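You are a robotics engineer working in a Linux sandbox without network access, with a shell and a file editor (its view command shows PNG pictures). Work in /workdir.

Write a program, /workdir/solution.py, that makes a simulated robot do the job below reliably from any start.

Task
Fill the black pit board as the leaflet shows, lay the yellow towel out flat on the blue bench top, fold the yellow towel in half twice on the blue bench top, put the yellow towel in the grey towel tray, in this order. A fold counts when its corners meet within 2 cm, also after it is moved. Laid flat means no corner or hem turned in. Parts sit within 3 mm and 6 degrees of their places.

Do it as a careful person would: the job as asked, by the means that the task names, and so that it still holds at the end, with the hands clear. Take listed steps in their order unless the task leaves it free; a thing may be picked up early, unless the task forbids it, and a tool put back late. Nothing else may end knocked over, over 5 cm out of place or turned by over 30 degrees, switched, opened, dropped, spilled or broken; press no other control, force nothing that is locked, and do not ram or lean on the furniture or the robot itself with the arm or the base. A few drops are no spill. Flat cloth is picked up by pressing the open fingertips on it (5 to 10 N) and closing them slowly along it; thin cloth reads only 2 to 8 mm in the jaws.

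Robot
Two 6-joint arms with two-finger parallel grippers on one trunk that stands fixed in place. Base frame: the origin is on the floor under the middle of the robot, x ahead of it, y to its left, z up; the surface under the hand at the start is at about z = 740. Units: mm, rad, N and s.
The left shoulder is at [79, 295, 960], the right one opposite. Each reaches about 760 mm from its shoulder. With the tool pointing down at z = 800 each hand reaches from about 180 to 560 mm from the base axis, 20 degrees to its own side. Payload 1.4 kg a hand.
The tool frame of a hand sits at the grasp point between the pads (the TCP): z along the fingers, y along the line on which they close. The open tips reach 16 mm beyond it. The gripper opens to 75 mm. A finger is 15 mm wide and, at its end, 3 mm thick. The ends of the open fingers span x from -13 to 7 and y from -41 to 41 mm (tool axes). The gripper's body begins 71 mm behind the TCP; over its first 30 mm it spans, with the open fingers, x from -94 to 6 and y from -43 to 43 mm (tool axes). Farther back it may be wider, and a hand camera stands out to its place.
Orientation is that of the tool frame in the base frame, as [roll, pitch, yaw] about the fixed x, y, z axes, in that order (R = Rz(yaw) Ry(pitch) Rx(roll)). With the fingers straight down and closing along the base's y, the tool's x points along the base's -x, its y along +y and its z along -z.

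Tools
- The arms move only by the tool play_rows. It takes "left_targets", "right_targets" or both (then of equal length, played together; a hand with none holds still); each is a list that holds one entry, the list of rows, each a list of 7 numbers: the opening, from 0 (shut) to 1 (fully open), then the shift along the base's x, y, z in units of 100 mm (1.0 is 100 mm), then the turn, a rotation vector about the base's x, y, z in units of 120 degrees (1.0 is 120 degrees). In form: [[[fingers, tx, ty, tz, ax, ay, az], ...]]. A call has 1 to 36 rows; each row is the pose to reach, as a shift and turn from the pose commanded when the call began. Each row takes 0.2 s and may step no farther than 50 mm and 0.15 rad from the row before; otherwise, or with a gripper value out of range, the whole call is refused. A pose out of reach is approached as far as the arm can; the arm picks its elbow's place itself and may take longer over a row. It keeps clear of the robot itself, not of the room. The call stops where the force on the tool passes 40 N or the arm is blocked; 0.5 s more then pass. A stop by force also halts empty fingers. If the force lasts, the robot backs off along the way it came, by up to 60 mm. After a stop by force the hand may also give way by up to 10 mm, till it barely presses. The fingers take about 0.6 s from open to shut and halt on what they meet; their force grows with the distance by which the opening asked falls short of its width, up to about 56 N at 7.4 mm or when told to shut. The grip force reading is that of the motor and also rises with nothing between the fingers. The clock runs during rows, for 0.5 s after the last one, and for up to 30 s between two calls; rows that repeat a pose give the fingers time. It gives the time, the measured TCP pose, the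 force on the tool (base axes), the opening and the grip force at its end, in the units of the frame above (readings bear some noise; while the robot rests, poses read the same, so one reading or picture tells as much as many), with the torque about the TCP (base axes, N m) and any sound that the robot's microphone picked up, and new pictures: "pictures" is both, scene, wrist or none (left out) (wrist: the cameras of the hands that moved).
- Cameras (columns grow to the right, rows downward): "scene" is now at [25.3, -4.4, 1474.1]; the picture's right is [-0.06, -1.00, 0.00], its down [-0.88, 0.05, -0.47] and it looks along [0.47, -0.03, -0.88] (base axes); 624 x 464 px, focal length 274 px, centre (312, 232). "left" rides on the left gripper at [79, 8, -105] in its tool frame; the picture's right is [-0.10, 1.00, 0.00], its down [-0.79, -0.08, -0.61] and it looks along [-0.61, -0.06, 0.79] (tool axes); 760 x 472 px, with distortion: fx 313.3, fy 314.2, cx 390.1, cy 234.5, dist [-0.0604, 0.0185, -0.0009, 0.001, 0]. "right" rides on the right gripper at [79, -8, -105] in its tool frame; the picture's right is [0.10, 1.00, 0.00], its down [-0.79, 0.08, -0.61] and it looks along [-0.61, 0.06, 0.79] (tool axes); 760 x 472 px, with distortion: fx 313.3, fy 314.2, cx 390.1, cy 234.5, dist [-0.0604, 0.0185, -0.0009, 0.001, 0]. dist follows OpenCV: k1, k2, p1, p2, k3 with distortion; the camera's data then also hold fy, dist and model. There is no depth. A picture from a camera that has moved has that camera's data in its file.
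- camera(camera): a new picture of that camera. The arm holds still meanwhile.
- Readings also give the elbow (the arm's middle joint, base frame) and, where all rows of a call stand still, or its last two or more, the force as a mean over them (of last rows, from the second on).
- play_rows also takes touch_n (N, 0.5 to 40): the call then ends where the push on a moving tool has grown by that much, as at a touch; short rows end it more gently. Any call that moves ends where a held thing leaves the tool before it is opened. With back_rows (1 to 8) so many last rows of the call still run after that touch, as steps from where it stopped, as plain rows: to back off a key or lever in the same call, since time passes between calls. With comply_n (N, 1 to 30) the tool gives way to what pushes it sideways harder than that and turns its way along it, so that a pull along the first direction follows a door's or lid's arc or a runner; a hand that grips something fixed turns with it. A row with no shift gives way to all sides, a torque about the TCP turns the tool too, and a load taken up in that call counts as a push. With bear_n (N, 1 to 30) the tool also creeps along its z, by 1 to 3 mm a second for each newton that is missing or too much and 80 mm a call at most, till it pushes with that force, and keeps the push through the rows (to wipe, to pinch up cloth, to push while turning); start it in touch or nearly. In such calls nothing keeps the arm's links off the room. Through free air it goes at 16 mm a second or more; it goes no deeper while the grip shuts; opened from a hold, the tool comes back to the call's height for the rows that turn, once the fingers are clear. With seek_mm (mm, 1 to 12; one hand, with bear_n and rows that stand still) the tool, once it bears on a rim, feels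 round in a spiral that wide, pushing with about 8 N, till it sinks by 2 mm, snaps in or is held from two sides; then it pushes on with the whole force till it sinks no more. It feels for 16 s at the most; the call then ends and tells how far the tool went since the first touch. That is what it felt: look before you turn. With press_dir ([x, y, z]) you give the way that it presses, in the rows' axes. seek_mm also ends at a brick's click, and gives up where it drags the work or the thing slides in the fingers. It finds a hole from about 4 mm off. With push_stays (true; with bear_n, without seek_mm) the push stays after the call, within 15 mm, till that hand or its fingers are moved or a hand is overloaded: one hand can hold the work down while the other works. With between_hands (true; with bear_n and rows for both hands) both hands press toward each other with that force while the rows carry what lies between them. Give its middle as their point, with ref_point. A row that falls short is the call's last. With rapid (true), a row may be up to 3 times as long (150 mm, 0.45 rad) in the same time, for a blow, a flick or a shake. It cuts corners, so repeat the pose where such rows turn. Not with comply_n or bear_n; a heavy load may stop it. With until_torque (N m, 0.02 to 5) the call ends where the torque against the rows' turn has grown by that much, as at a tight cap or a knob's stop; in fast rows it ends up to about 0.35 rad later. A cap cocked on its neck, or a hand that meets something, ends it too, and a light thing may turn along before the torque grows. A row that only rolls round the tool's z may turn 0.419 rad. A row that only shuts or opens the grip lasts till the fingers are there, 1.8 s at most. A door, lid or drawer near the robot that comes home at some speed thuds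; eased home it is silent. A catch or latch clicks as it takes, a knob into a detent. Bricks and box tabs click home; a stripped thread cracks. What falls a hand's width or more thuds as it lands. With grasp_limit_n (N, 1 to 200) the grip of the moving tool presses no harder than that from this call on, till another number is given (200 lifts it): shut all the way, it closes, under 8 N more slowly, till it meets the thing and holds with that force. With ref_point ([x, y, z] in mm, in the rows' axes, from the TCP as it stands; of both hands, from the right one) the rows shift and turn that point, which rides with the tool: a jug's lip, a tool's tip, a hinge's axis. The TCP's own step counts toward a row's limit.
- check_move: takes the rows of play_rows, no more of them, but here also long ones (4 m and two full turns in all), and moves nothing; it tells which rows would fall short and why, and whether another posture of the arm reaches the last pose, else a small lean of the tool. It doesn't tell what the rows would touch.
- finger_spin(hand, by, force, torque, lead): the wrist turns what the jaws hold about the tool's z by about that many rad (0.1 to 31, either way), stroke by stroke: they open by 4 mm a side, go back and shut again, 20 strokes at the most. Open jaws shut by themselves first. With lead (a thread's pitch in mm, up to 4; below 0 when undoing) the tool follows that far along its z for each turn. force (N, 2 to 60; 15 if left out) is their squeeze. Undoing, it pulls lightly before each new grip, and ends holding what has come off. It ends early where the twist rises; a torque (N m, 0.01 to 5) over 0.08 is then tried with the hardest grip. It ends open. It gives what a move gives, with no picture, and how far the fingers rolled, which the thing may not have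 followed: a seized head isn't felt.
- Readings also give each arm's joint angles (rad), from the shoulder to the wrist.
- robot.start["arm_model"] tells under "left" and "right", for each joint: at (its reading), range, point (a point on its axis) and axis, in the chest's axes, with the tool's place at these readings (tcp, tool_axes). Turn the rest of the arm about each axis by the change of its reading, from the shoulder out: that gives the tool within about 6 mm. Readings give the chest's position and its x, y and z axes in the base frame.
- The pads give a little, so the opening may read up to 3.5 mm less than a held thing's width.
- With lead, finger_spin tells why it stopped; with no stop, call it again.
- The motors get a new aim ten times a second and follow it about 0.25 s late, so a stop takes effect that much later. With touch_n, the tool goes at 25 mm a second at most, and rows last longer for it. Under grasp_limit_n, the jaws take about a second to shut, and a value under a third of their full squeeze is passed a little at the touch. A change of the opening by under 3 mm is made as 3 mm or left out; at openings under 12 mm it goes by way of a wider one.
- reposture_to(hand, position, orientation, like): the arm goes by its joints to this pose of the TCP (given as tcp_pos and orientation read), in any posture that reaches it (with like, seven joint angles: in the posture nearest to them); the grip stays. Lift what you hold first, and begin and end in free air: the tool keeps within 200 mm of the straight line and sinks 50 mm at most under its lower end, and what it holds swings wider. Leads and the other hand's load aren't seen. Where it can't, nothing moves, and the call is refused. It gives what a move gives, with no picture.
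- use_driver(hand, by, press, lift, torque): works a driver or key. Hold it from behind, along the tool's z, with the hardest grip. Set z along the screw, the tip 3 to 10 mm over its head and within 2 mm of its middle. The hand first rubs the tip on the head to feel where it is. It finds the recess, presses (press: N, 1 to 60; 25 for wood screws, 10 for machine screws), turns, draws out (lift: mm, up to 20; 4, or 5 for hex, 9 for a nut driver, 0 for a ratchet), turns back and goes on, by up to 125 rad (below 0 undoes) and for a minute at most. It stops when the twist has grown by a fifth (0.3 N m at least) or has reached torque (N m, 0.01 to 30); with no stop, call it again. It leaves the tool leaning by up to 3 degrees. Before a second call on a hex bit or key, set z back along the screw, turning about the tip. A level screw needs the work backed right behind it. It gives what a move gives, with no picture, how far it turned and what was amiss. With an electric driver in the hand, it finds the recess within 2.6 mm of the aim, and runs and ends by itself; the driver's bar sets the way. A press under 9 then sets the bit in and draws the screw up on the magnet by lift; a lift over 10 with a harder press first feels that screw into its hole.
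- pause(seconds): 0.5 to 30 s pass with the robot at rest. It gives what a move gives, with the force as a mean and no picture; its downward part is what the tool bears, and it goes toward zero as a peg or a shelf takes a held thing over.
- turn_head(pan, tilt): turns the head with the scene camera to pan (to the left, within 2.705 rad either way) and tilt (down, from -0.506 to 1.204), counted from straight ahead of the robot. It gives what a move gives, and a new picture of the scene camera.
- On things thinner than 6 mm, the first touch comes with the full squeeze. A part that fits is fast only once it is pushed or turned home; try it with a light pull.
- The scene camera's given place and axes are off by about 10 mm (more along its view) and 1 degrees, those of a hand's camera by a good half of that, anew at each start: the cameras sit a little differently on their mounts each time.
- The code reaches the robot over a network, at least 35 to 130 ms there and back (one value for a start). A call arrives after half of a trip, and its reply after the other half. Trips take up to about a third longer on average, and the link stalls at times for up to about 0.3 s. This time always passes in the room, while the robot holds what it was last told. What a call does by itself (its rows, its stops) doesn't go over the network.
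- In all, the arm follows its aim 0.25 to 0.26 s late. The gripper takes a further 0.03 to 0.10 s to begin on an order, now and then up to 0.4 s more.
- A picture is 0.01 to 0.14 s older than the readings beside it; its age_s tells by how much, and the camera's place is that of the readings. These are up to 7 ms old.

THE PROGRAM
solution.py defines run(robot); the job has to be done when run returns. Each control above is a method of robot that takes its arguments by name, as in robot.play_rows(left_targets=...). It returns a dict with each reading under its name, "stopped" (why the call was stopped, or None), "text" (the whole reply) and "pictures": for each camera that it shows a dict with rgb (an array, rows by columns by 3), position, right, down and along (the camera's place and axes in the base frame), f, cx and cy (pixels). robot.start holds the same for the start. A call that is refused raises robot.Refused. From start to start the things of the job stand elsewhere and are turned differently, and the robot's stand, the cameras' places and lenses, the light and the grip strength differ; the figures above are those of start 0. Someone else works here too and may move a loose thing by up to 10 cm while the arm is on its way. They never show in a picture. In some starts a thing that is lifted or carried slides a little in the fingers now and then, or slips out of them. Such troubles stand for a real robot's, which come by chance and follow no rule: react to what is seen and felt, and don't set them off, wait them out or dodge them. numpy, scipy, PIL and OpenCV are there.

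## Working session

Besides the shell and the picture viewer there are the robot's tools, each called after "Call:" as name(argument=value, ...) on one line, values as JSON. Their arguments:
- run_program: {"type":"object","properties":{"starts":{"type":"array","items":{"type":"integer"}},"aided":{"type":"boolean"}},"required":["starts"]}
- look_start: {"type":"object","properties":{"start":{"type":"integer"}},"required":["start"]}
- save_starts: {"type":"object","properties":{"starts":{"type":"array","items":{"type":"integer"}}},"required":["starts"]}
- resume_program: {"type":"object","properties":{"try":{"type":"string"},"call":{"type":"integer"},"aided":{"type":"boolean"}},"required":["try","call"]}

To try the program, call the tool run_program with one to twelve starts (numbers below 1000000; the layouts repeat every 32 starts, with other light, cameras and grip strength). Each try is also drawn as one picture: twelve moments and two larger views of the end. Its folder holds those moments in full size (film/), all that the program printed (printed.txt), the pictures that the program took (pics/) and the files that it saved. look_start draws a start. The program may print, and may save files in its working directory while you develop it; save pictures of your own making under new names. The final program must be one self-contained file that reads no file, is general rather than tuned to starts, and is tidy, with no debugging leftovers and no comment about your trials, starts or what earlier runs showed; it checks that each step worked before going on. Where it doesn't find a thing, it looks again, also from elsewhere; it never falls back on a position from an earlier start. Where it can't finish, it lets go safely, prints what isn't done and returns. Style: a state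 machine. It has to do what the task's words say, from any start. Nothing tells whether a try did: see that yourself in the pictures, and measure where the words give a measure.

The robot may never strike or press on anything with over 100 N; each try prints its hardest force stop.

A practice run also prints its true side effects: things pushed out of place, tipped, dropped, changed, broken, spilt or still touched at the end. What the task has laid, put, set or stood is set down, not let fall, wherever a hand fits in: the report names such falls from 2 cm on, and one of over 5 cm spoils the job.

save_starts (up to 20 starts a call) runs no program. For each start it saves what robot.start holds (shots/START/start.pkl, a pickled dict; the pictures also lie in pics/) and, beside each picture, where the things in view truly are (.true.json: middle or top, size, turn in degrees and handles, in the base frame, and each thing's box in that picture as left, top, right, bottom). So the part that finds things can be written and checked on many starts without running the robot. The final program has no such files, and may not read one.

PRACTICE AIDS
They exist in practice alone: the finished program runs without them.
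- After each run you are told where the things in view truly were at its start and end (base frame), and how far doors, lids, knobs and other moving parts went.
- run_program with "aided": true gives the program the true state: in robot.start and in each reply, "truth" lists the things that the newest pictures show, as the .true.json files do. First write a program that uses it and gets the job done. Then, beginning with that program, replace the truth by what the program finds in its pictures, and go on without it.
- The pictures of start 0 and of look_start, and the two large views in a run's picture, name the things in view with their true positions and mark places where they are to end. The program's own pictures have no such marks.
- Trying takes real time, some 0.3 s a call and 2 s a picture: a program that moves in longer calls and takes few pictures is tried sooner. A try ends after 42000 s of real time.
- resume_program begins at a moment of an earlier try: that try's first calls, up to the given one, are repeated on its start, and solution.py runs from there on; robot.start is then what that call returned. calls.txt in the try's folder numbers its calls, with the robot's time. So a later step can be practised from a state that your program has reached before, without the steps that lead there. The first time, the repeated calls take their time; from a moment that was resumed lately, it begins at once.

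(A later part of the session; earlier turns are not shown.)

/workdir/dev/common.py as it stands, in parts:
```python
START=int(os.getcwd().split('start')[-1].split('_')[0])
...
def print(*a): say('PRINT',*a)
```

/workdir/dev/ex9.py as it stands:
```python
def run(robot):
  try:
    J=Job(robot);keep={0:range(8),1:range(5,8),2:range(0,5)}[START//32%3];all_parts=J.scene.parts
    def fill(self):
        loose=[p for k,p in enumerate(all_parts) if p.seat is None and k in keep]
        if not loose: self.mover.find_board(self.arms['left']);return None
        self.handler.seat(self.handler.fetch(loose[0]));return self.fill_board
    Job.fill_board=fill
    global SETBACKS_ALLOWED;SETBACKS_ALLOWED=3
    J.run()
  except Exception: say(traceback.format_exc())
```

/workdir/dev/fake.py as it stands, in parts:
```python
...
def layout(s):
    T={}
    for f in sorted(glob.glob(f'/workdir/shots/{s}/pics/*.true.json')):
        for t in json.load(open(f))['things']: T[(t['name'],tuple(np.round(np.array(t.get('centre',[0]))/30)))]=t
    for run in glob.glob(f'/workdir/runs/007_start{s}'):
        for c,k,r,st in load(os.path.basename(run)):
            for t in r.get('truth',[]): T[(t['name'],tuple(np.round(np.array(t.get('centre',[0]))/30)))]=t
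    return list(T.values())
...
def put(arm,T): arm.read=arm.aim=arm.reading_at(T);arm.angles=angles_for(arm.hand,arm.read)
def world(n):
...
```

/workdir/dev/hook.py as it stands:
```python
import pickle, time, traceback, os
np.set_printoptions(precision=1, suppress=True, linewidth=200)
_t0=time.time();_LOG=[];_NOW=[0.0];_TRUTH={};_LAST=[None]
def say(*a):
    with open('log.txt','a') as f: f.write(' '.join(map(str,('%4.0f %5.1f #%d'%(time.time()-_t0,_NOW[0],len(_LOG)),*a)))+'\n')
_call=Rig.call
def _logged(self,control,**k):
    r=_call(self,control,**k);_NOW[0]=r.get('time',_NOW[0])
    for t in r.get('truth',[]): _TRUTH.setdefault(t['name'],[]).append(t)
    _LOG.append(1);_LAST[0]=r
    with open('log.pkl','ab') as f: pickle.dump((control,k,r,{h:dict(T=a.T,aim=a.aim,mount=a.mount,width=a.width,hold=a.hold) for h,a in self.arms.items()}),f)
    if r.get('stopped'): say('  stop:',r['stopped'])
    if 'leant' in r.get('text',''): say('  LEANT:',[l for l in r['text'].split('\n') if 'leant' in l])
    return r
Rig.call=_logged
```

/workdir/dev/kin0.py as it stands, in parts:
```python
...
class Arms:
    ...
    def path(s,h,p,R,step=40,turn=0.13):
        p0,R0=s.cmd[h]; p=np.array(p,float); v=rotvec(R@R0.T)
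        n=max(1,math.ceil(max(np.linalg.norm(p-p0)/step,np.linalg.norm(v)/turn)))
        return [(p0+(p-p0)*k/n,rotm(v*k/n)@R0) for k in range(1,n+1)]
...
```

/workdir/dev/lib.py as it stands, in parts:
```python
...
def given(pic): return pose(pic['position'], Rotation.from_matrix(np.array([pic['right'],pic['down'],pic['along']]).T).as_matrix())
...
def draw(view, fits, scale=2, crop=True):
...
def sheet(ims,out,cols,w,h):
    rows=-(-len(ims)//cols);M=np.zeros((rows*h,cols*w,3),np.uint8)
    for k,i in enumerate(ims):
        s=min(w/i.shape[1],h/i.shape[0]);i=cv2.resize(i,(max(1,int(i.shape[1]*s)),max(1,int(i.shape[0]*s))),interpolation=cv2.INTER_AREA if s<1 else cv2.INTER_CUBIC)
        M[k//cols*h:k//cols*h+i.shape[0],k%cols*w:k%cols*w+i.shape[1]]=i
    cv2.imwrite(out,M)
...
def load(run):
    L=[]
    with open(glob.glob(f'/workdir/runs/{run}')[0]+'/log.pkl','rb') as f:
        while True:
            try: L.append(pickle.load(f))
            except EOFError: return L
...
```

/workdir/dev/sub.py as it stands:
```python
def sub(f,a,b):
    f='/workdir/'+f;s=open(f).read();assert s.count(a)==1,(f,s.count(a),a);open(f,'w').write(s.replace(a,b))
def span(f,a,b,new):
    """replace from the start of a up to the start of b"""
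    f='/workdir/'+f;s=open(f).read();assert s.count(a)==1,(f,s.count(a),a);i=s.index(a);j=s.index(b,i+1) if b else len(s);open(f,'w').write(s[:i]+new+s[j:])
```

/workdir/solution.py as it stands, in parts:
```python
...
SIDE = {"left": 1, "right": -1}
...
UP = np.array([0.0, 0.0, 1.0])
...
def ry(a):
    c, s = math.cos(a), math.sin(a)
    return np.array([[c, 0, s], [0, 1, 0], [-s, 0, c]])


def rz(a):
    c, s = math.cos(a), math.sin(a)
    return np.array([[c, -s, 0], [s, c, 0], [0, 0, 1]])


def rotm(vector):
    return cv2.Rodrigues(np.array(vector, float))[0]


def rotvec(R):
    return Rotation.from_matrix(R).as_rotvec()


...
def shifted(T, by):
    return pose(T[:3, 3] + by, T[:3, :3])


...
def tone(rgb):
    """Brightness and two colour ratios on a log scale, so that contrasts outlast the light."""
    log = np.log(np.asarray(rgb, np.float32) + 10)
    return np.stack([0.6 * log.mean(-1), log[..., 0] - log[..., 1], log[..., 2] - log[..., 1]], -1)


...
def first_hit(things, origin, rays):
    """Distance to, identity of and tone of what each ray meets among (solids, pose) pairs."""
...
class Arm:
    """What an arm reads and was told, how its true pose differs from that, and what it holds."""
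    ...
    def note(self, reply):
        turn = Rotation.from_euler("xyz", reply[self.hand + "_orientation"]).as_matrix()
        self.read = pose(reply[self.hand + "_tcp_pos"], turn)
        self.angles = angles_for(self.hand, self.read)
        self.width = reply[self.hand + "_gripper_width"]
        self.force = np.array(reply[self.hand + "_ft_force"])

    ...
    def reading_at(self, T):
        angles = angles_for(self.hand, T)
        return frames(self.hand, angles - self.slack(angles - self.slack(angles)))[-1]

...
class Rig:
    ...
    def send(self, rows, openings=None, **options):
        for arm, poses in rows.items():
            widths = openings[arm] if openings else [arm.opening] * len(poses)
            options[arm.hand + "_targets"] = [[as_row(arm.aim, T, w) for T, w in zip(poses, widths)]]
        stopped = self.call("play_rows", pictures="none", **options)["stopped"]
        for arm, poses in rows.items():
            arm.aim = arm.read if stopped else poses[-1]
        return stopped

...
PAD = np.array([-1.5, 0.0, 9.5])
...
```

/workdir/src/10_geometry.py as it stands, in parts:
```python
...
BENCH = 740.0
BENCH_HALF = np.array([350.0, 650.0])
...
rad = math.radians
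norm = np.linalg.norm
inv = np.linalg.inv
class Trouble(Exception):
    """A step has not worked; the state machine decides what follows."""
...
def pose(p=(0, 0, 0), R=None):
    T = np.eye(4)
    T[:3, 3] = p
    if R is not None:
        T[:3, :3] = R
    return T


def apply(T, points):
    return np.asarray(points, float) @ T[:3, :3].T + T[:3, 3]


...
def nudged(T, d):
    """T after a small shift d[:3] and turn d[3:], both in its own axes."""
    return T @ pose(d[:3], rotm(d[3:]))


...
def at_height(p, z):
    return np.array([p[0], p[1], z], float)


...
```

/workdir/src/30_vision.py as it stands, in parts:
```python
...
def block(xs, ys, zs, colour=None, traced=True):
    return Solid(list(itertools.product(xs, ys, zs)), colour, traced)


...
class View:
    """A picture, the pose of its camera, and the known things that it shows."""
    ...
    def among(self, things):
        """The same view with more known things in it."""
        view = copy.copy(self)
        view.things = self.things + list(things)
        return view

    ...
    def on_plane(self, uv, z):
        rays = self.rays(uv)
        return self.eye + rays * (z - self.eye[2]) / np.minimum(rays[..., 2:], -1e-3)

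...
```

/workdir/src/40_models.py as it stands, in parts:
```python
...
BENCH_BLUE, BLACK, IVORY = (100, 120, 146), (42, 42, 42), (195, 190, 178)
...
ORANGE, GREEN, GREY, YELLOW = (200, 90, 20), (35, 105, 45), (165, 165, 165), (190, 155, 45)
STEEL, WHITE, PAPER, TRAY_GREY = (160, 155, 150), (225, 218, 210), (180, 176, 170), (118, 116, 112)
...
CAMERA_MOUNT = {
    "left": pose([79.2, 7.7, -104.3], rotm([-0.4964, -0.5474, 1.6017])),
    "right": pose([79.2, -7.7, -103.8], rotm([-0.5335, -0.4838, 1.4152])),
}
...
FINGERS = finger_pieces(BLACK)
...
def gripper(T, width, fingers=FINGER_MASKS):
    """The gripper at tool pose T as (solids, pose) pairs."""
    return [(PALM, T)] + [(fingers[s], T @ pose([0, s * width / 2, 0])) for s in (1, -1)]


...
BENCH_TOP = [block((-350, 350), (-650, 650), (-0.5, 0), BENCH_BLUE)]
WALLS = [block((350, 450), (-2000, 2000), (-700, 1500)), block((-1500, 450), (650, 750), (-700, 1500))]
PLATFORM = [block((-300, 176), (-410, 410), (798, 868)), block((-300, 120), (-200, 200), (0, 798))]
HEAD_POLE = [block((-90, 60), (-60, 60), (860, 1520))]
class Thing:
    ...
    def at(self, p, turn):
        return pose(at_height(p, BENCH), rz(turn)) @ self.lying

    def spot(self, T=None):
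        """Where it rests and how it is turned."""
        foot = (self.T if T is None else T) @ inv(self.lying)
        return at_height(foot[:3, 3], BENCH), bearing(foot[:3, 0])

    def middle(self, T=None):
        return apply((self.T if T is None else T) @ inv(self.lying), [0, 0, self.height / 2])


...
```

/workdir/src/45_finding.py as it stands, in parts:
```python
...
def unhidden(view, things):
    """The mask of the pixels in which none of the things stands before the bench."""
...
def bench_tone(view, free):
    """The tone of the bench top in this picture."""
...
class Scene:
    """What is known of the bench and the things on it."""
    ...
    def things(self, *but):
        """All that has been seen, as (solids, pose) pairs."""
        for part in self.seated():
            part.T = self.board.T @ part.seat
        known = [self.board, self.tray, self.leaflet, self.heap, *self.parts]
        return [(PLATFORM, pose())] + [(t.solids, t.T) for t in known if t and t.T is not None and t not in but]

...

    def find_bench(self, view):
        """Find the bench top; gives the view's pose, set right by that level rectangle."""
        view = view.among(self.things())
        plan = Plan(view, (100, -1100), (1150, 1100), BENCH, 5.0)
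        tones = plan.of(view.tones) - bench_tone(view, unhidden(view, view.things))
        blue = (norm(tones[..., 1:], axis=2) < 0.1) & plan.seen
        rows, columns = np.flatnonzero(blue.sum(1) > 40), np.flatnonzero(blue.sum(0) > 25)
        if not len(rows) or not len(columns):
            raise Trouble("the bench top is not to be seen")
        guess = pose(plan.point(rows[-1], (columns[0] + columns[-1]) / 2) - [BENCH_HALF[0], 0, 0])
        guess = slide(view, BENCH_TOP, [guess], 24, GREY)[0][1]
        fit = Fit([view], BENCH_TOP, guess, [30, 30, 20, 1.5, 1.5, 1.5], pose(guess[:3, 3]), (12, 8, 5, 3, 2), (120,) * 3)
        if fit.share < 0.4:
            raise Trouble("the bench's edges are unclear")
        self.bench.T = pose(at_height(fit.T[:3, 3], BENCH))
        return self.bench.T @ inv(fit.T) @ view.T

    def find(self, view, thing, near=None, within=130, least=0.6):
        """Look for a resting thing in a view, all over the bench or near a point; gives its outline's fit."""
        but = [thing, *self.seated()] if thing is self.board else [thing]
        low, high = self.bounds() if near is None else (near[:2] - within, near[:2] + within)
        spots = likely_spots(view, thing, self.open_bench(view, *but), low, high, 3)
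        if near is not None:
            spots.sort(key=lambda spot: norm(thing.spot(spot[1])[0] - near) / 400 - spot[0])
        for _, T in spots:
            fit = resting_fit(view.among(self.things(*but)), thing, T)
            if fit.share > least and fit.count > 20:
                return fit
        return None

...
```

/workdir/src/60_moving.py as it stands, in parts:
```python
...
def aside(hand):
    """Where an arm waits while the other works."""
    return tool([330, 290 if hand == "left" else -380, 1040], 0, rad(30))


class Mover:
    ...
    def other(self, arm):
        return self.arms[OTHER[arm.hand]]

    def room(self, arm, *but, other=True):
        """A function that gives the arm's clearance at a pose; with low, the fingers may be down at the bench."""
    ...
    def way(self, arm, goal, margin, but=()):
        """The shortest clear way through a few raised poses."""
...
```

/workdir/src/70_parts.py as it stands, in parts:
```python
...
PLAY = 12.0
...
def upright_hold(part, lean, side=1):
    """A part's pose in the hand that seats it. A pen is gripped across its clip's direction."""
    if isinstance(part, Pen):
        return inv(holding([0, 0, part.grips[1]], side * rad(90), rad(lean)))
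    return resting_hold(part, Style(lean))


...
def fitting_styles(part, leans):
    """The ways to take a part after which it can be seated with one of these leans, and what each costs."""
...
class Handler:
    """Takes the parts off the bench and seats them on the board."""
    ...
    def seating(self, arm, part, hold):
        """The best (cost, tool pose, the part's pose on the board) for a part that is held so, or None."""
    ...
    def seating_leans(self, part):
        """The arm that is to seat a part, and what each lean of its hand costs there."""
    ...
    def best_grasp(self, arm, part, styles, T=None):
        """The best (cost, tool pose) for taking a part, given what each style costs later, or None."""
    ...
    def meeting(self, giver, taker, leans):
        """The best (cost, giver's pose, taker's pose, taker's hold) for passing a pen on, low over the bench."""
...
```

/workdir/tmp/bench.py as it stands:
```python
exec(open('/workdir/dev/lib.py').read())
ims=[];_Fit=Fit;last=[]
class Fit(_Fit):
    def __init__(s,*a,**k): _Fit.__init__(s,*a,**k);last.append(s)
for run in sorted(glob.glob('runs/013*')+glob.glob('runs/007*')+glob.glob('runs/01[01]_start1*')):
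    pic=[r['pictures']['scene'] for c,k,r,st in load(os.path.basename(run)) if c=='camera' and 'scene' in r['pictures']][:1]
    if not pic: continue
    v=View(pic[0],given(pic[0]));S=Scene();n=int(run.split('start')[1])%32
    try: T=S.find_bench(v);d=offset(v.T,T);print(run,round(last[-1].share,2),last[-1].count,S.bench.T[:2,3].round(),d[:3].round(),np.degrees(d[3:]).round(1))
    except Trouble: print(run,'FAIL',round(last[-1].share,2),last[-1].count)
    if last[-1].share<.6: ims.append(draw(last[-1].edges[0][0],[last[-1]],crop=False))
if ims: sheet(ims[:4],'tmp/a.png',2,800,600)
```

View /workdir/tmp/a.png

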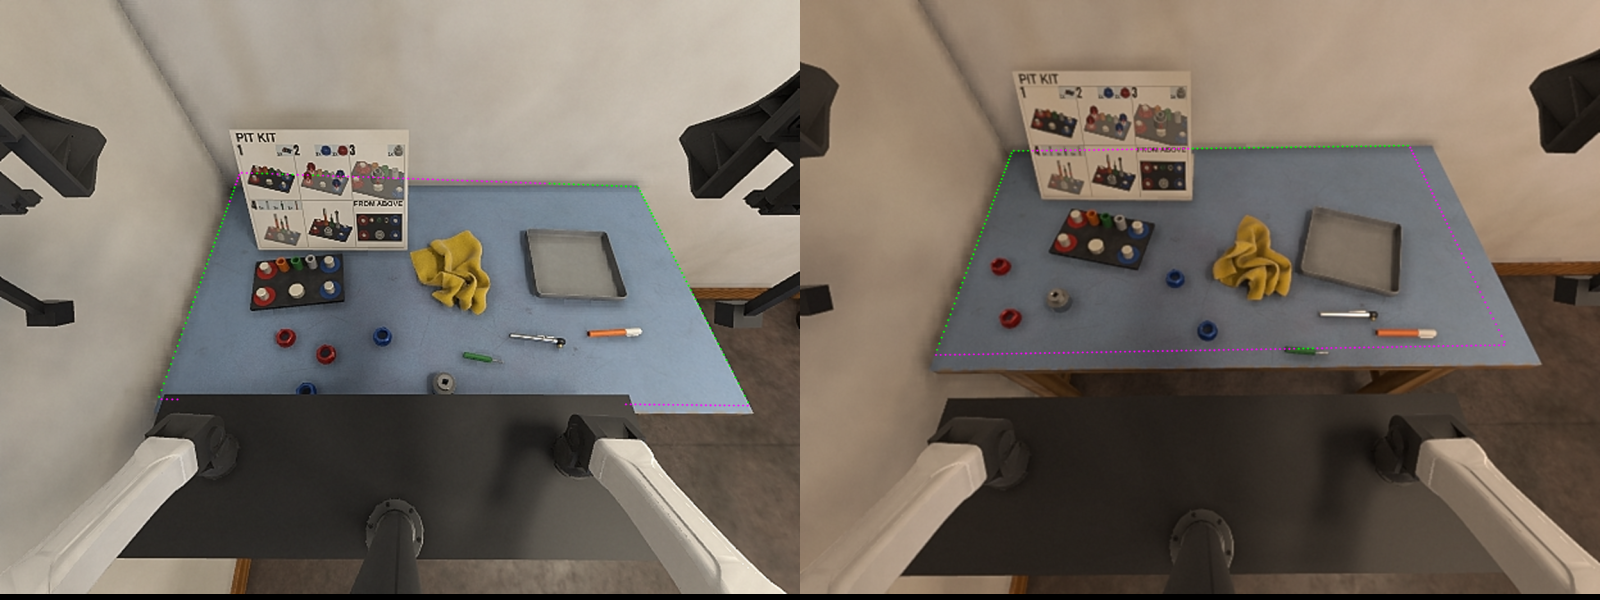

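```bash
cd /workdir; python - <<'E'
exec(open('/workdir/dev/sub.py').read())
span('src/45_finding.py','    def find_bench(self, view):','    def find(self, view','''    def find_bench(self, view):
        """Find the bench top; gives the view's pose, set right by that level rectangle."""
        view = view.among(self.things())
        free = unhidden(view, view.things)
        blue = norm((view.tones - bench_tone(view, free))[..., 1:], axis=2) < 0.13
        mask = cv2.morphologyEx((blue & (free > 0.5)).astype(np.uint8), cv2.MORPH_OPEN, np.ones((5, 5)))
        rim = max(cv2.findContours(mask, cv2.RETR_EXTERNAL, cv2.CHAIN_APPROX_NONE)[0], key=len, default=[])
        if len(rim) < 400:
            raise Trouble("the bench top is not to be seen")
        hull, cut = cv2.convexHull(rim), cv2.erode(free, np.ones((21, 21))) < 0.5
        outer = [p for p in rim[:, 0].tolist() if cv2.pointPolygonTest(hull, p, True) < 1.5 and not cut[p[1], p[0]]]
        rays, seen = view.rays(outer), view.on_plane(rim[:, 0], BENCH)
        guess = pose([seen[:, 0].max() - BENCH_HALF[0], (seen[:, 1].max() + seen[:, 1].min()) / 2, BENCH])

        def misses(d):
            T = nudged(guess, d)
            eye, along = apply(inv(T), view.eye), rays @ T[:3, :3]
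            outside = (abs(eye - along * eye[2] / along[:, 2:])[:, :2] - BENCH_HALF).max(1)
            return np.r_[outside / 3, d[2] / 10, d[3:] / rad(0.5)]

        rough = nudged(guess, least_squares(misses, np.zeros(6), loss="soft_l1", x_scale="jac").x)
        fit = Fit([view], BENCH_TOP, rough, [5, 5, 5, 0.3, 0.3, 0.3], reaches=(3, 2), behind=(120, 120, 120))
        if fit.share < 0.4:
            raise Trouble("the bench's edges are unclear")
        self.bench.T = pose(at_height(fit.T[:3, 3], BENCH))
        return self.bench.T @ inv(fit.T) @ view.T

''')
E
sed -i "s/\[r\['pictures'\]\['scene'\] for c,k,r,st in load(os.path.basename(run)) if c=='camera' and 'scene' in r\['pictures'\]\]/[r['pictures']['scene'] for c,k,r,st in load(os.path.basename(run)) if 'scene' in r.get('pictures',{})][-1 if '007' in run else 1:]/" tmp/bench.py; python tmp/bench.py
```

```text
runs/007_start0 0.86 178 [548.  36.] [-7.  9.  0.] [ 0.6  0.5 -0.2]
runs/007_start1 0.88 264 [629.  71.] [ 6. 10.  8.] [ 0.4 -0.5  0.5]
runs/007_start10 0.84 176 [ 502. -114.] [ 3. -4. 14.] [-0.9 -0.2  0.1]
runs/007_start13 0.89 267 [ 614. -145.] [ 16.  -7. -19.] [ 0.2 -0.9 -0.2]
runs/007_start17 0.85 175 [ 551. -111.] [-8.  1. -2.] [ 0.2  0.5 -0.3]
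runs/007_start20 0.9 271 [653.  52.] [-9. -4.  9.] [-0.7  0.5  0.6]
runs/007_start26 0.82 172 [ 500. -222.] [ 5. 12. -8.] [ 1.  -0.3 -0.2]
runs/007_start29 0.85 176 [ 533. -117.] [ 4.  6. -2.] [ 0.4 -0.2 -0.4]
runs/007_start30 0.89 265 [601. 192.] [-15.   0.   5.] [-0.4  0.8  0.6]
runs/007_start6 0.88 262 [622.  21.] [ 6. -7. 10.] [-0.8 -0.3 -0.4]
runs/007_start7 0.86 178 [558.  21.] [ 3.  1. -1.] [ 0.1 -0.3  0.6]
runs/007_start9 0.9 271 [584.  28.] [ 2. 13. 14.] [ 0.3 -0.2  0.4]
runs/010_start1 0.89 267 [629.  70.] [ 5. 10.  8.] [ 0.3 -0.4  0.5]
runs/010_start10 0.84 175 [ 502. -113.] [ 5. -3. 13.] [-0.8 -0.3  0.1]
runs/011_start1 0.88 265 [629.  71.] [ 7. 10.  9.] [ 0.4 -0.5  0.5]
runs/011_start129 0.89 266 [645.  83.] [1. 6. 2.] [ 0.3 -0.1  0.6]
runs/011_start161 0.88 262 [657.  81.] [ -3. -10. -16.] [-0.1  0.1  0.4]
runs/011_start193 0.89 266 [648.  98.] [-13.  -6.  -8.] [-0.2  0.7  0.6]
runs/013_start36 0.89 267 [613. -70.] [ 4. -0. 22.] [-0.8 -0.3  0.6]
runs/013_start43 0.84 174 [507. -20.] [ 1. -4. -2.] [-0.2 -0.  -1.4]
runs/013_start59 0.86 239 [593. 178.] [ 3.  3. -7.] [ 0.5 -0.2 -0.2]
runs/013_start69 0.88 263 [658. -61.] [-5. -8.  4.] [-0.7  0.4 -0.4]
runs/013_start74 0.86 170 [ 484. -112.] [ 0.  6. -4.] [ 0.5 -0.  -0.3]
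```

```bash
cd /workdir; cat > tmp/slab2.py <<'E'
exec(open('/workdir/dev/fake.py').read())
SL=[block((-110,170),(-400,400),(867,868),(45,45,45))];ims=[];D=[]
for run in sorted(glob.glob('runs/013*')+glob.glob('runs/007*')+glob.glob('runs/011_start1*')):
    Lg=load(os.path.basename(run));pic=[r['pictures']['scene'] for c,k,r,st in Lg if 'scene' in r.get('pictures',{})][-1 if '007' in run else 1:][:1]
    v=View(pic[0],given(pic[0]));S=Scene();n=int(run.split('start')[1])%32
    tr=[t for t in layout(n)+[t for c,k,r,st in Lg for t in r.get('truth',[])] if t['name']=='blue bench top']
    v.T=S.find_bench(v);f=Fit([v],SL,pose(),[25,25,.1,.03,.03,.03],reaches=(14,8,5,3,2),behind=(110,110,110))
    e=S.bench.T[:2,3]-tr[0]['top'][:2] if tr else np.nan*np.ones(2);D.append(e-f.T[:2,3])
    print(run,round(f.share,2),f.count,f.T[:2,3].round(1),e.round(1),D[-1].round(1));ims.append(draw(v,[f]))
print(np.nanmean(D,0),np.nanstd(D,0));sheet(ims[:4],'tmp/a.png',2,800,330)
E
python tmp/slab2.py
```

```text
runs/007_start0 0.58 98 [-2.8 -3.8] [nan nan] [nan nan]
runs/007_start1 0.26 42 [-27.7   2.1] [-18.9  -9.3] [  8.8 -11.4]
runs/007_start10 0.54 96 [-5.5 -2.9] [4.4 6. ] [9.9 8.9]
runs/007_start13 0.35 59 [6.6 2.1] [ 16.1 -24.8] [  9.5 -26.9]
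runs/007_start17 0.55 94 [ 0.6 -1.3] [3.1 8.5] [2.5 9.8]
runs/007_start20 0.22 37 [-4.  -0.1] [ 5.1 22.1] [ 9.1 22.2]
runs/007_start26 0.47 95 [-8.6 -6.1] [ 1.6 -1.7] [10.1  4.4]
runs/007_start29 0.61 99 [-15.1  -5.7] [-14.8   2.8] [0.3 8.5]
runs/007_start30 0.1 17 [-6.1  0.4] [nan nan] [nan nan]
runs/007_start6 0.09 28 [14.5  0.5] [nan nan] [nan nan]
runs/007_start7 0.54 91 [5.7 2.3] [ 9.5 -9.4] [  3.8 -11.7]
runs/007_start9 0.51 90 [26.1  4.9] [-14.2  -2.4] [-40.3  -7.3]
runs/011_start1 0.25 41 [-27.7   4.6] [-18.9  -8.9] [  8.7 -13.6]
runs/011_start129 0.29 49 [-11.6  -1.5] [-2.5  3.4] [9.1 4.8]
runs/011_start161 0.55 94 [0.2 1.4] [9.4 0.9] [ 9.2 -0.5]
runs/011_start193 0.22 36 [-9.2 -9.3] [-0.1 18.5] [ 9.  27.8]
runs/013_start36 0.3 51 [ 6.1 -5.7] [15.2 -0.1] [9.1 5.5]
runs/013_start43 0.57 89 [-0.4 -3.9] [9.2 0. ] [9.6 3.9]
runs/013_start59 0.53 81 [-13.9  -3.6] [-4.6 -2.5] [9.3 1.1]
runs/013_start69 0.53 85 [1.  0.1] [10.1  9.2] [9.2 9.1]
runs/013_start74 0.57 89 [-23.2  -6.1] [-14.    7.8] [ 9.2 14. ]
[5.35 2.7 ] [11.41 12.85]
```

View /workdir/tmp/a.png

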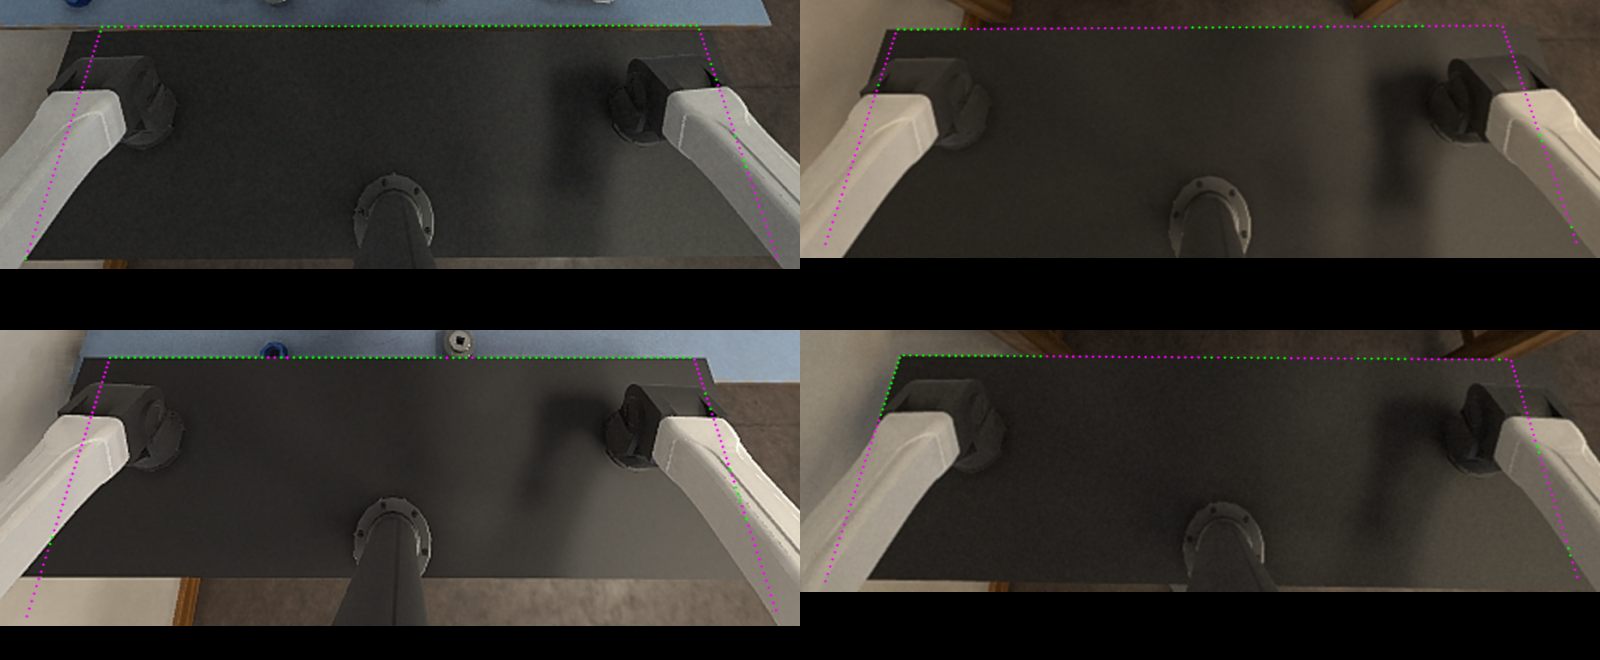

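```bash
cd /workdir; sed -i 's/block((-300, 176), (-410, 410), (798, 868))/block((-300, 176), (-440, 440), (798, 870))/' src/40_models.py
cat > dev/mock.py <<'E'
"""mock.py START [events]: runs solution.py on a kinematic stand-in (no cloth, no physics) in tmp/mock_startN"""
import sys,os,runpy,types
START_=int(sys.argv[1]);EV=sys.argv[2:]
exec(open('/workdir/dev/fake.py').read())
class Refused(Exception): pass
class Mock:
    Refused=Refused
    def __init__(s,n):
        s.M=world(n%32);s.S=s.M.scene;s.start=s.M.rig.robot.start;s.t=0;s.arms={h:Arm(h,s.start) for h in SIDE};s.hold={};s.n=0
        s.S.heap.solids[0].tone=tone(YELLOW);s.head=s.start['pictures']['scene'];s.picks=0
        s.S.tray.solids=[block((-113,113),(-108,108),(0,25),TRAY_GREY)]
    def reply(s,stopped=None,pictures={}):
        r=dict(stopped=stopped,text='',time=s.t,pictures=pictures)
        for h,a in s.arms.items():
            r.update({h+'_tcp_pos':a.read[:3,3].tolist(),h+'_orientation':Rotation.from_matrix(a.read[:3,:3]).as_euler('xyz').tolist(),h+'_gripper_width':a.width,h+'_ft_force':[0,0,0]})
        return r
    def turn_head(s,pan,tilt):
        R=rz(pan)@ry(tilt);s.head=dict(s.head,position=[25,0,1474],right=-R[:,1],down=-R[:,2],along=R[:,0]);return s.camera('scene')
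    def camera(s,camera):
        pic=dict(s.head if camera=='scene' else s.start['pictures'][camera]);T=given(pic) if camera=='scene' else s.arms[camera].T@CAMERA_MOUNT[camera]
        v=View(pic,T);y,x=np.mgrid[0:v.size[1],0:v.size[0]];th=s.S.things()[1:]+[(BENCH_TOP,s.S.bench.T),([block((-70,160),(-430,430),(800,870),BLACK)],pose())]
        for a in s.arms.values(): th+=gripper(a.T,a.width,FINGERS)
        d,w,t=first_hit(th,v.eye,v.rays(np.dstack([x,y])).reshape(-1,3));t[np.isnan(t[:,0])]=tone(BLACK);t[np.isinf(d)]=tone((170,165,160))
        g=t[:,0]/.6-(t[:,1]+t[:,2])/3;rgb=(np.exp(np.c_[g+t[:,1],g,g+t[:,2]])-10).reshape(x.shape+(3,))
        pic['rgb']=cv2.GaussianBlur(rgb,(0,0),.7).clip(0,255).astype(np.uint8);s.n+=1;cv2.imwrite('%03d_%s.png'%(s.n,camera),pic['rgb'][...,::-1]);return s.reply(pictures={camera:pic})
    def play_rows(s,pictures='none',**k):
        stopped=None
        for h,a in s.arms.items():
            rows=np.array(k.get(h+'_targets',[[]])[0])
            if not len(rows): continue
            st=np.diff(np.vstack([np.r_[rows[0,0],np.zeros(6)],rows]),axis=0)
            if len(rows)>36 or norm(st[:,1:4],axis=1).max()>.5 or max(norm(rotvec(rotm(q[4:]*rad(120))@rotm(p[4:]*rad(120)).T)) for p,q in zip(np.vstack([np.zeros(7),rows]),rows))>.15: raise Refused('step too long')
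            w=rows[-1];a.read=pose(a.read[:3,3]+100*w[1:4],rotm(w[4:]*rad(120))@a.read[:3,:3]);s.t+=.2*len(rows)/len([q for q in k if 'targets' in q])
            if 'bear_n' in k: a.read=a.reading_at(shifted(a.T,UP*max(-40,BENCH+3-apply(a.T,[0,0,16])[2])))
            want=w[0]*75
            if h in s.hold:
                p,H=s.hold[h];p.T=a.T@H
                drop='drop%d'%s.picks in EV and norm(w[1:4])>.6
                if drop: EV.remove('drop%d'%s.picks);stopped='the held thing left the tool';a.width=0
                if want>p.width or drop:
                    del s.hold[h]
                    if not any(q is p for q,_ in s.hold.values()) and (drop or min(norm(apply(s.S.board.T,q)-p.T[:3,3]) for q in p.seats)>4): p.T=p.at(p.middle(),p.spot()[1])
                else: continue
            elif want<10:
                for p in s.S.parts:
                    l=apply(inv(p.T)@a.T,PAD)
                    if norm(l[:2])<12 and 0<l[2]<max(q.high[2] for q in p.solids) and a.width>p.width: s.hold[h]=p,inv(a.T)@p.T;want=p.width-1;s.picks+=1
            a.width=want
            for e in list(EV):
                if e.startswith('move'):
                    p=(s.S.parts+[s.S.board])[int(e[4:])]
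                    if norm(a.T[:3,3]-p.middle())<130: p.T=shifted(p.T,[-50,70,0]);EV.remove(e)
        s.t+=.7;return s.reply(stopped)
d=f'/workdir/tmp/mock_start{START_}';os.system(f'rm -rf {d};mkdir -p {d}');m=Mock(START_);os.chdir(d)
runpy.run_path('/workdir/solution.py')['run'](m)
print('sim time',round(m.t),'pictures',m.n,[round(min(norm(apply(m.S.board.T,q)-p.T[:3,3]) for q in p.seats),1) for p in m.S.parts])
E
dev/build.sh dev/hook.py dev/common.py dev/ex9.py; (time python dev/mock.py 43 & python dev/mock.py 74; wait); cut -c1-220 tmp/mock_start43/log.txt; cut -c1-220 tmp/mock_start74/log.txt | tail -32
```

```text
sim time 198 pictures 50 [np.float64(174.2), np.float64(344.8), np.float64(193.3), np.float64(316.1), np.float64(129.9), np.float64(1.8), np.float64(431.4), np.float64(716.5)]
sim time 218 pictures 73 [np.float64(1.5), np.float64(1.6), np.float64(263.3), np.float64(1.5), np.float64(432.5), np.float64(488.0), np.float64(911.1), np.float64(666.7)]
  14   4.4 #7 get_ready 
  44  39.1 #32 calibrate_arms (array([0.5, 0.6, 0.2, 0.3, 0.4, 0.2, 0.6, 0.2, 0.3, 0.3]), (array([463.1, 276.9, 740. ]), -1.3617633616511793), {}, ['red wheel nut', 'paint marker'])
  46  42.6 #34 inspect ('valve tool', array([ 257., -230.,  747.]), {})
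  48  50.0 #41 pick r w12.0 hold [-14.8   0.   14.9] tilt 80.0
  57  70.2 #54 hand_over l w12.0 hold [ 7.4  0.  59.8] tilt -10.0
  59  75.3 #56 sight_seat (True, 'l w12.0 hold [ 7.4  0.1 59.9] tilt -10.0', array([-0. , 42. , 85.9]))
  62  76.4 #58 sight_seat (True, 'l w12.0 hold [ 7.2  0.1 59.8] tilt -9.8', array([ 0.2, 42. , 60.1]))
  64  77.3 #60 sight_seat (True, 'l w12.0 hold [ 7.3  0.1 59.7] tilt -9.8', array([-0.1, 42.1, 54.1]))
  64  80.6 #63 lower (np.float64(-1.5), array([0, 0, 0]))
  66  83.0 #66 seat ('valve tool', '', np.float64(0.99), [('val', np.float64(1.0))])
  70  87.4 #70 inspect ('paint marker', array([ 198., -388.,  748.]), {})
  72  95.2 #77 pick r w14.0 hold [-69.9  -0.   32.3] tilt 75.0
  73 100.5 #80 lower (np.float64(-1.5), array([0, 0, 0]))
  73 102.9 #82 put_aside 
  75 106.2 #84 inspect ('paint marker', array([ 341., -139.,  748.]), {})
  75 106.2 #84 bring_nearer 
  79 114.4 #91 pick r w14.0 hold [-26.8   0.   21.9] tilt 70.0
  82 117.9 #94 hand_over TROUBLE there is no clear way for the arm
  82 117.9 #94 PRINT Setback: there is no clear way for the arm.
  83 123.6 #97 lower (np.float64(-1.5), array([0, 0, 0]))
  83 126.0 #99 put_aside 
  87 131.0 #102 recover 
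  88 134.5 #104 inspect ('paint marker', array([ 340., -140.,  748.]), {})
  92 142.7 #111 pick r w14.0 hold [26.4  0.   6.6] tilt -99.9
  99 145.6 #114 hand_over TROUBLE there is no clear way for the arm
  99 145.6 #114 PRINT Setback: there is no clear way for the arm.
  99 151.5 #117 lower (np.float64(-1.5), array([0, 0, 0]))
  99 153.9 #119 put_aside 
 102 158.3 #122 recover 
 103 161.8 #124 inspect ('paint marker', array([ 340., -140.,  748.]), {})
 106 168.0 #131 pick r w14.0 hold [26.4  0.   6.6] tilt -99.9
 110 171.7 #134 hand_over TROUBLE there is no clear way for the arm
 110 171.7 #134 PRINT Setback: there is no clear way for the arm.
 111 177.6 #137 lower (np.float64(-1.5), array([0, 0, 0]))
 111 180.0 #139 put_aside 
 115 184.4 #142 recover 
 117 187.9 #144 inspect ('paint marker', array([ 340., -140.,  748.]), {})
 119 194.1 #151 pick r w14.0 hold [26.4  0.   6.6] tilt -100.0
 124 197.8 #154 hand_over TROUBLE there is no clear way for the arm
 124 197.8 #154 PRINT Setback: there is no clear way for the arm.
  47  50.0 #38 inspect ('red wheel nut', array([278., 167., 750.]), {})
  48  58.4 #45 pick l w35.0 hold [ 1.1 -0.  24.2] tilt -10.0
  49  63.9 #47 sight_seat (True, 'l w35.0 hold [ 1.1 -0.  24.3] tilt -10.1', array([-83.9,  39.9,  78.4]))
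  50  65.0 #49 sight_seat (True, 'l w35.0 hold [ 1.2 -0.  24.3] tilt -10.4', array([-84.1,  40. ,  52.6]))
  52  65.9 #51 sight_seat (True, 'l w35.0 hold [ 1.1 -0.1 24.3] tilt -10.3', array([-83.9,  40. ,  46.4]))
  52  69.0 #54 lower (np.float64(-1.5), array([0, 0, 0]))
  56  71.4 #57 seat ('red wheel nut', '', np.float64(0.97), [('red', np.float64(1.0))])
  57  74.1 #59 inspect ('red wheel nut', array([320., 269., 750.]), {})
  63  82.4 #68 pick l w35.0 hold [ 1.1 -0.  24.2] tilt -10.0
  65  84.5 #70 sight_seat (True, 'l w35.0 hold [ 1.1 -0.  24.3] tilt -10.2', array([-84. , -40.1,  78.3]))
  66  85.6 #72 sight_seat (True, 'l w35.0 hold [ 1.1 -0.  24.3] tilt -10.3', array([-84.1, -40. ,  52.5]))
  69  86.5 #74 sight_seat (True, 'l w35.0 hold [ 1.1 -0.  24.3] tilt -10.2', array([-84. , -40. ,  46.6]))
  69  89.6 #77 lower (np.float64(-1.5), array([0, 0, 0]))
  70  92.0 #80 seat ('red wheel nut', '', np.float64(0.91), [('red', np.float64(1.0)), ('red', np.float64(1.0))])
  72  94.7 #82 inspect ('blue wheel nut', array([323.,  36., 750.]), {})
  72 101.3 #89 pick l w35.0 hold [ 3.9  0.  24.6] tilt -20.0
  75 105.4 #91 sight_seat (True, 'l w35.0 hold [ 4.   0.  24.6] tilt -20.1', array([84. , 40. , 78.4]))
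  79 106.5 #93 sight_seat (True, 'l w35.0 hold [ 4.   0.  24.5] tilt -20.1', array([84. , 39.9, 52.5]))
  81 107.4 #95 sight_seat (True, 'l w35.0 hold [ 4.  -0.  24.5] tilt -20.2', array([84. , 40. , 46.5]))
  81 110.5 #98 lower (np.float64(-1.5), array([0, 0, 0]))
  82 112.9 #101 seat ('blue wheel nut', '', np.float64(0.91), [('red', None), ('red', None), ('blu', np.float64(0.96))])
  96 135.3 #117 inspect TROUBLE the blue wheel nut is nowhere to be seen
  96 135.3 #117 PRINT Setback: the blue wheel nut is nowhere to be seen.
 101 139.3 #120 recover 
 111 162.9 #136 inspect TROUBLE the blue wheel nut is nowhere to be seen
 111 162.9 #136 PRINT Setback: the blue wheel nut is nowhere to be seen.
 117 166.7 #139 recover 
 125 190.3 #155 inspect TROUBLE the blue wheel nut is nowhere to be seen
 125 190.3 #155 PRINT Setback: the blue wheel nut is nowhere to be seen.
 129 194.1 #158 recover 
 133 217.7 #174 inspect TROUBLE the blue wheel nut is nowhere to be seen
 133 217.7 #174 PRINT Setback: the blue wheel nut is nowhere to be seen.
real	2m4.568s
user	1m58.405s
sys	0m1.943s
```

```bash
cd /workdir; cat > tmp/plan2.py <<'E'
exec(open('/workdir/dev/fake.py').read())
for n in map(int,sys.argv[1:]):
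    M=world(n);S=M.scene;H=Handler(M);out=[]
    for k,part in enumerate(S.parts):
        seater,leans=H.seating_leans(part);hold=upright_hold(part,min(leans,key=leans.get))
        if isinstance(part,Pen):
            picker=M.other(seater);g=H.best_grasp(picker,part,fitting_styles(part,leans))
            if not g: part.T=part.at([340,-140],rad(60));g=H.best_grasp(picker,part,fitting_styles(part,leans))
            picker.held,picker.hold=part,inv(g[1])@part.T;put(picker,shifted(g[1],UP*25));put(seater,aside('left'));picker.width=picker.opening=part.width;seater.width=seater.opening=part.width+2*PLAY
            m=H.meeting(picker,seater,leans);tag='';t0=time.time()
            try:
                tag='giver';w=M.way(picker,m[1],20);put(picker,m[1]);part.T=picker.T@picker.hold
                tag='taker';goal=m[2]@pose([0,0,-60]);w2=M.way(seater,goal,20);tag='ok%d,%d'%(len(w),len(w2))
                put(seater,m[2]);seater.held,seater.hold,picker.held=part,m[3],None;put(picker,m[1]@pose([0,0,-50]));picker.width=picker.opening=part.width+2*PLAY;seater.width=seater.opening=part.width
                t=tag;tag='aside';w=M.way(picker,aside('right'),25);put(picker,aside('right'))
                tag='seat';b=H.seating(seater,part,m[3]);w2=M.way(seater,shifted(b[1],UP*72),20);tag=t+',%d,%d'%(len(w),len(w2))
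            except Trouble: tag+='FAIL(%.0f) %s'%(M.room(seater)(goal),m[2][:3,2:].T.round(1).tolist())
            out.append(tag);picker.held=seater.held=None;put(picker,aside('right'));hold=m[3]
        part.seat=H.seating(seater,part,hold)[2]
    print(n,*out,flush=True)
E
(python tmp/plan2.py $(seq 0 15) > tmp/p1.txt 2>&1 & python tmp/plan2.py $(seq 16 31) > tmp/p2.txt 2>&1; wait); cat tmp/p1.txt tmp/p2.txt
```

```text
0 ok41,34,32,46 takerFAIL(17) [[-0.1, -1.0, -0.3], [313.6, -63.2, 829.2]] takerFAIL(16) [[-0.2, -0.9, -0.4], [315.5, -69.4, 835.5]]
1 ok24,33,32,42 ok23,30,33,30 takerFAIL(16) [[-0.1, -1.0, -0.3], [311.4, -66.4, 827.5]]
2 ok54,38,32,40 takerFAIL(17) [[-0.2, -0.9, -0.4], [318.0, -66.6, 837.8]] ok21,45,27,34
3 ok45,33,32,38 ok22,36,32,55 takerFAIL(16) [[-0.1, -1.0, -0.3], [311.4, -66.4, 827.5]]
4 ok36,38,32,42 ok27,38,32,48 ok30,30,33,21
5 ok21,33,32,36 ok16,36,32,37 takerFAIL(16) [[-0.2, -0.9, -0.4], [315.5, -69.4, 835.5]]
6 ok28,36,32,31 takerFAIL(17) [[-0.1, -1.0, -0.3], [313.6, -63.2, 829.2]] takerFAIL(16) [[-0.1, -1.0, -0.3], [311.4, -66.4, 827.5]]
7 ok44,36,32,25 takerFAIL(17) [[-0.1, -1.0, -0.3], [313.6, -63.2, 829.2]] takerFAIL(16) [[-0.1, -1.0, -0.3], [311.4, -66.4, 827.5]]
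8 ok27,36,32,31 ok30,36,32,48 takerFAIL(16) [[-0.1, -1.0, -0.3], [311.4, -66.4, 827.5]]
9 ok27,33,32,40 ok21,54,27,66 takerFAIL(16) [[0.3, -0.6, -0.7], [366.6, -81.1, 856.5]]
10 ok38,36,32,35 ok31,36,32,41 takerFAIL(16) [[-0.1, -1.0, -0.3], [311.4, -66.4, 827.5]]
11 ok44,33,32,41 takerFAIL(13) [[0.2, -0.9, -0.5], [292.5, 16.5, 845.0]] ok24,34,32,39
12 ok25,33,32,27 ok24,34,32,37 takerFAIL(16) [[0.3, -0.6, -0.7], [366.6, -81.1, 856.5]]
13 ok24,33,32,34 ok26,41,32,32 takerFAIL(16) [[0.3, -0.5, -0.8], [367.3, -86.6, 861.4]]
14 ok28,33,32,26 takerFAIL(17) [[-0.1, -1.0, -0.3], [313.6, -63.2, 829.2]] takerFAIL(16) [[-0.1, -1.0, -0.3], [311.4, -66.4, 827.5]]
15 ok37,36,32,24 ok29,36,32,27 ok18,34,32,43
16 ok19,33,32,31 ok24,36,32,39 takerFAIL(16) [[0.3, -0.6, -0.7], [366.6, -81.1, 856.5]]
17 ok43,28,38,39 ok44,31,38,25 ok34,29,38,30
18 ok18,33,32,39 ok22,36,32,54 ok30,38,32,35
19 ok41,36,32,34 ok23,36,32,32 takerFAIL(13) [[0.1, -0.8, -0.6], [295.3, 9.6, 850.2]]
20 ok26,33,32,35 ok15,36,32,46 takerFAIL(16) [[0.3, -0.5, -0.8], [367.3, -86.6, 861.4]]
21 ok28,36,32,24 takerFAIL(17) [[-0.1, -1.0, -0.3], [313.6, -63.2, 829.2]] takerFAIL(16) [[-0.1, -1.0, -0.3], [311.4, -66.4, 827.5]]
22 ok41,36,32,30 takerFAIL(17) [[-0.2, -0.9, -0.4], [318.0, -66.6, 837.8]] takerFAIL(16) [[-0.1, -1.0, -0.3], [311.4, -66.4, 827.5]]
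23 ok42,33,32,39 ok33,34,32,50 takerFAIL(16) [[-0.2, -0.9, -0.4], [315.5, -69.4, 835.5]]
24 ok44,33,32,39 takerFAIL(17) [[-0.1, -1.0, -0.3], [313.6, -63.2, 829.2]] takerFAIL(16) [[-0.1, -1.0, -0.3], [311.4, -66.4, 827.5]]
25 ok29,36,32,37 takerFAIL(13) [[0.2, -0.9, -0.5], [292.5, 16.5, 845.0]] ok41,22,48,38
26 ok38,42,33,48 ok52,34,38,31 ok49,35,38,21
27 ok38,25,48,50 ok24,21,48,45 ok13,54,27,69
28 ok27,33,32,32 ok42,34,32,43 ok25,42,32,33
29 ok55,36,32,36 ok32,36,32,28 takerFAIL(16) [[-0.2, -0.9, -0.4], [315.5, -69.4, 835.5]]
30 ok46,38,32,48 ok13,33,33,53 ok13,33,33,44
31 ok17,33,32,36 ok24,36,32,53 ok29,38,32,30
```

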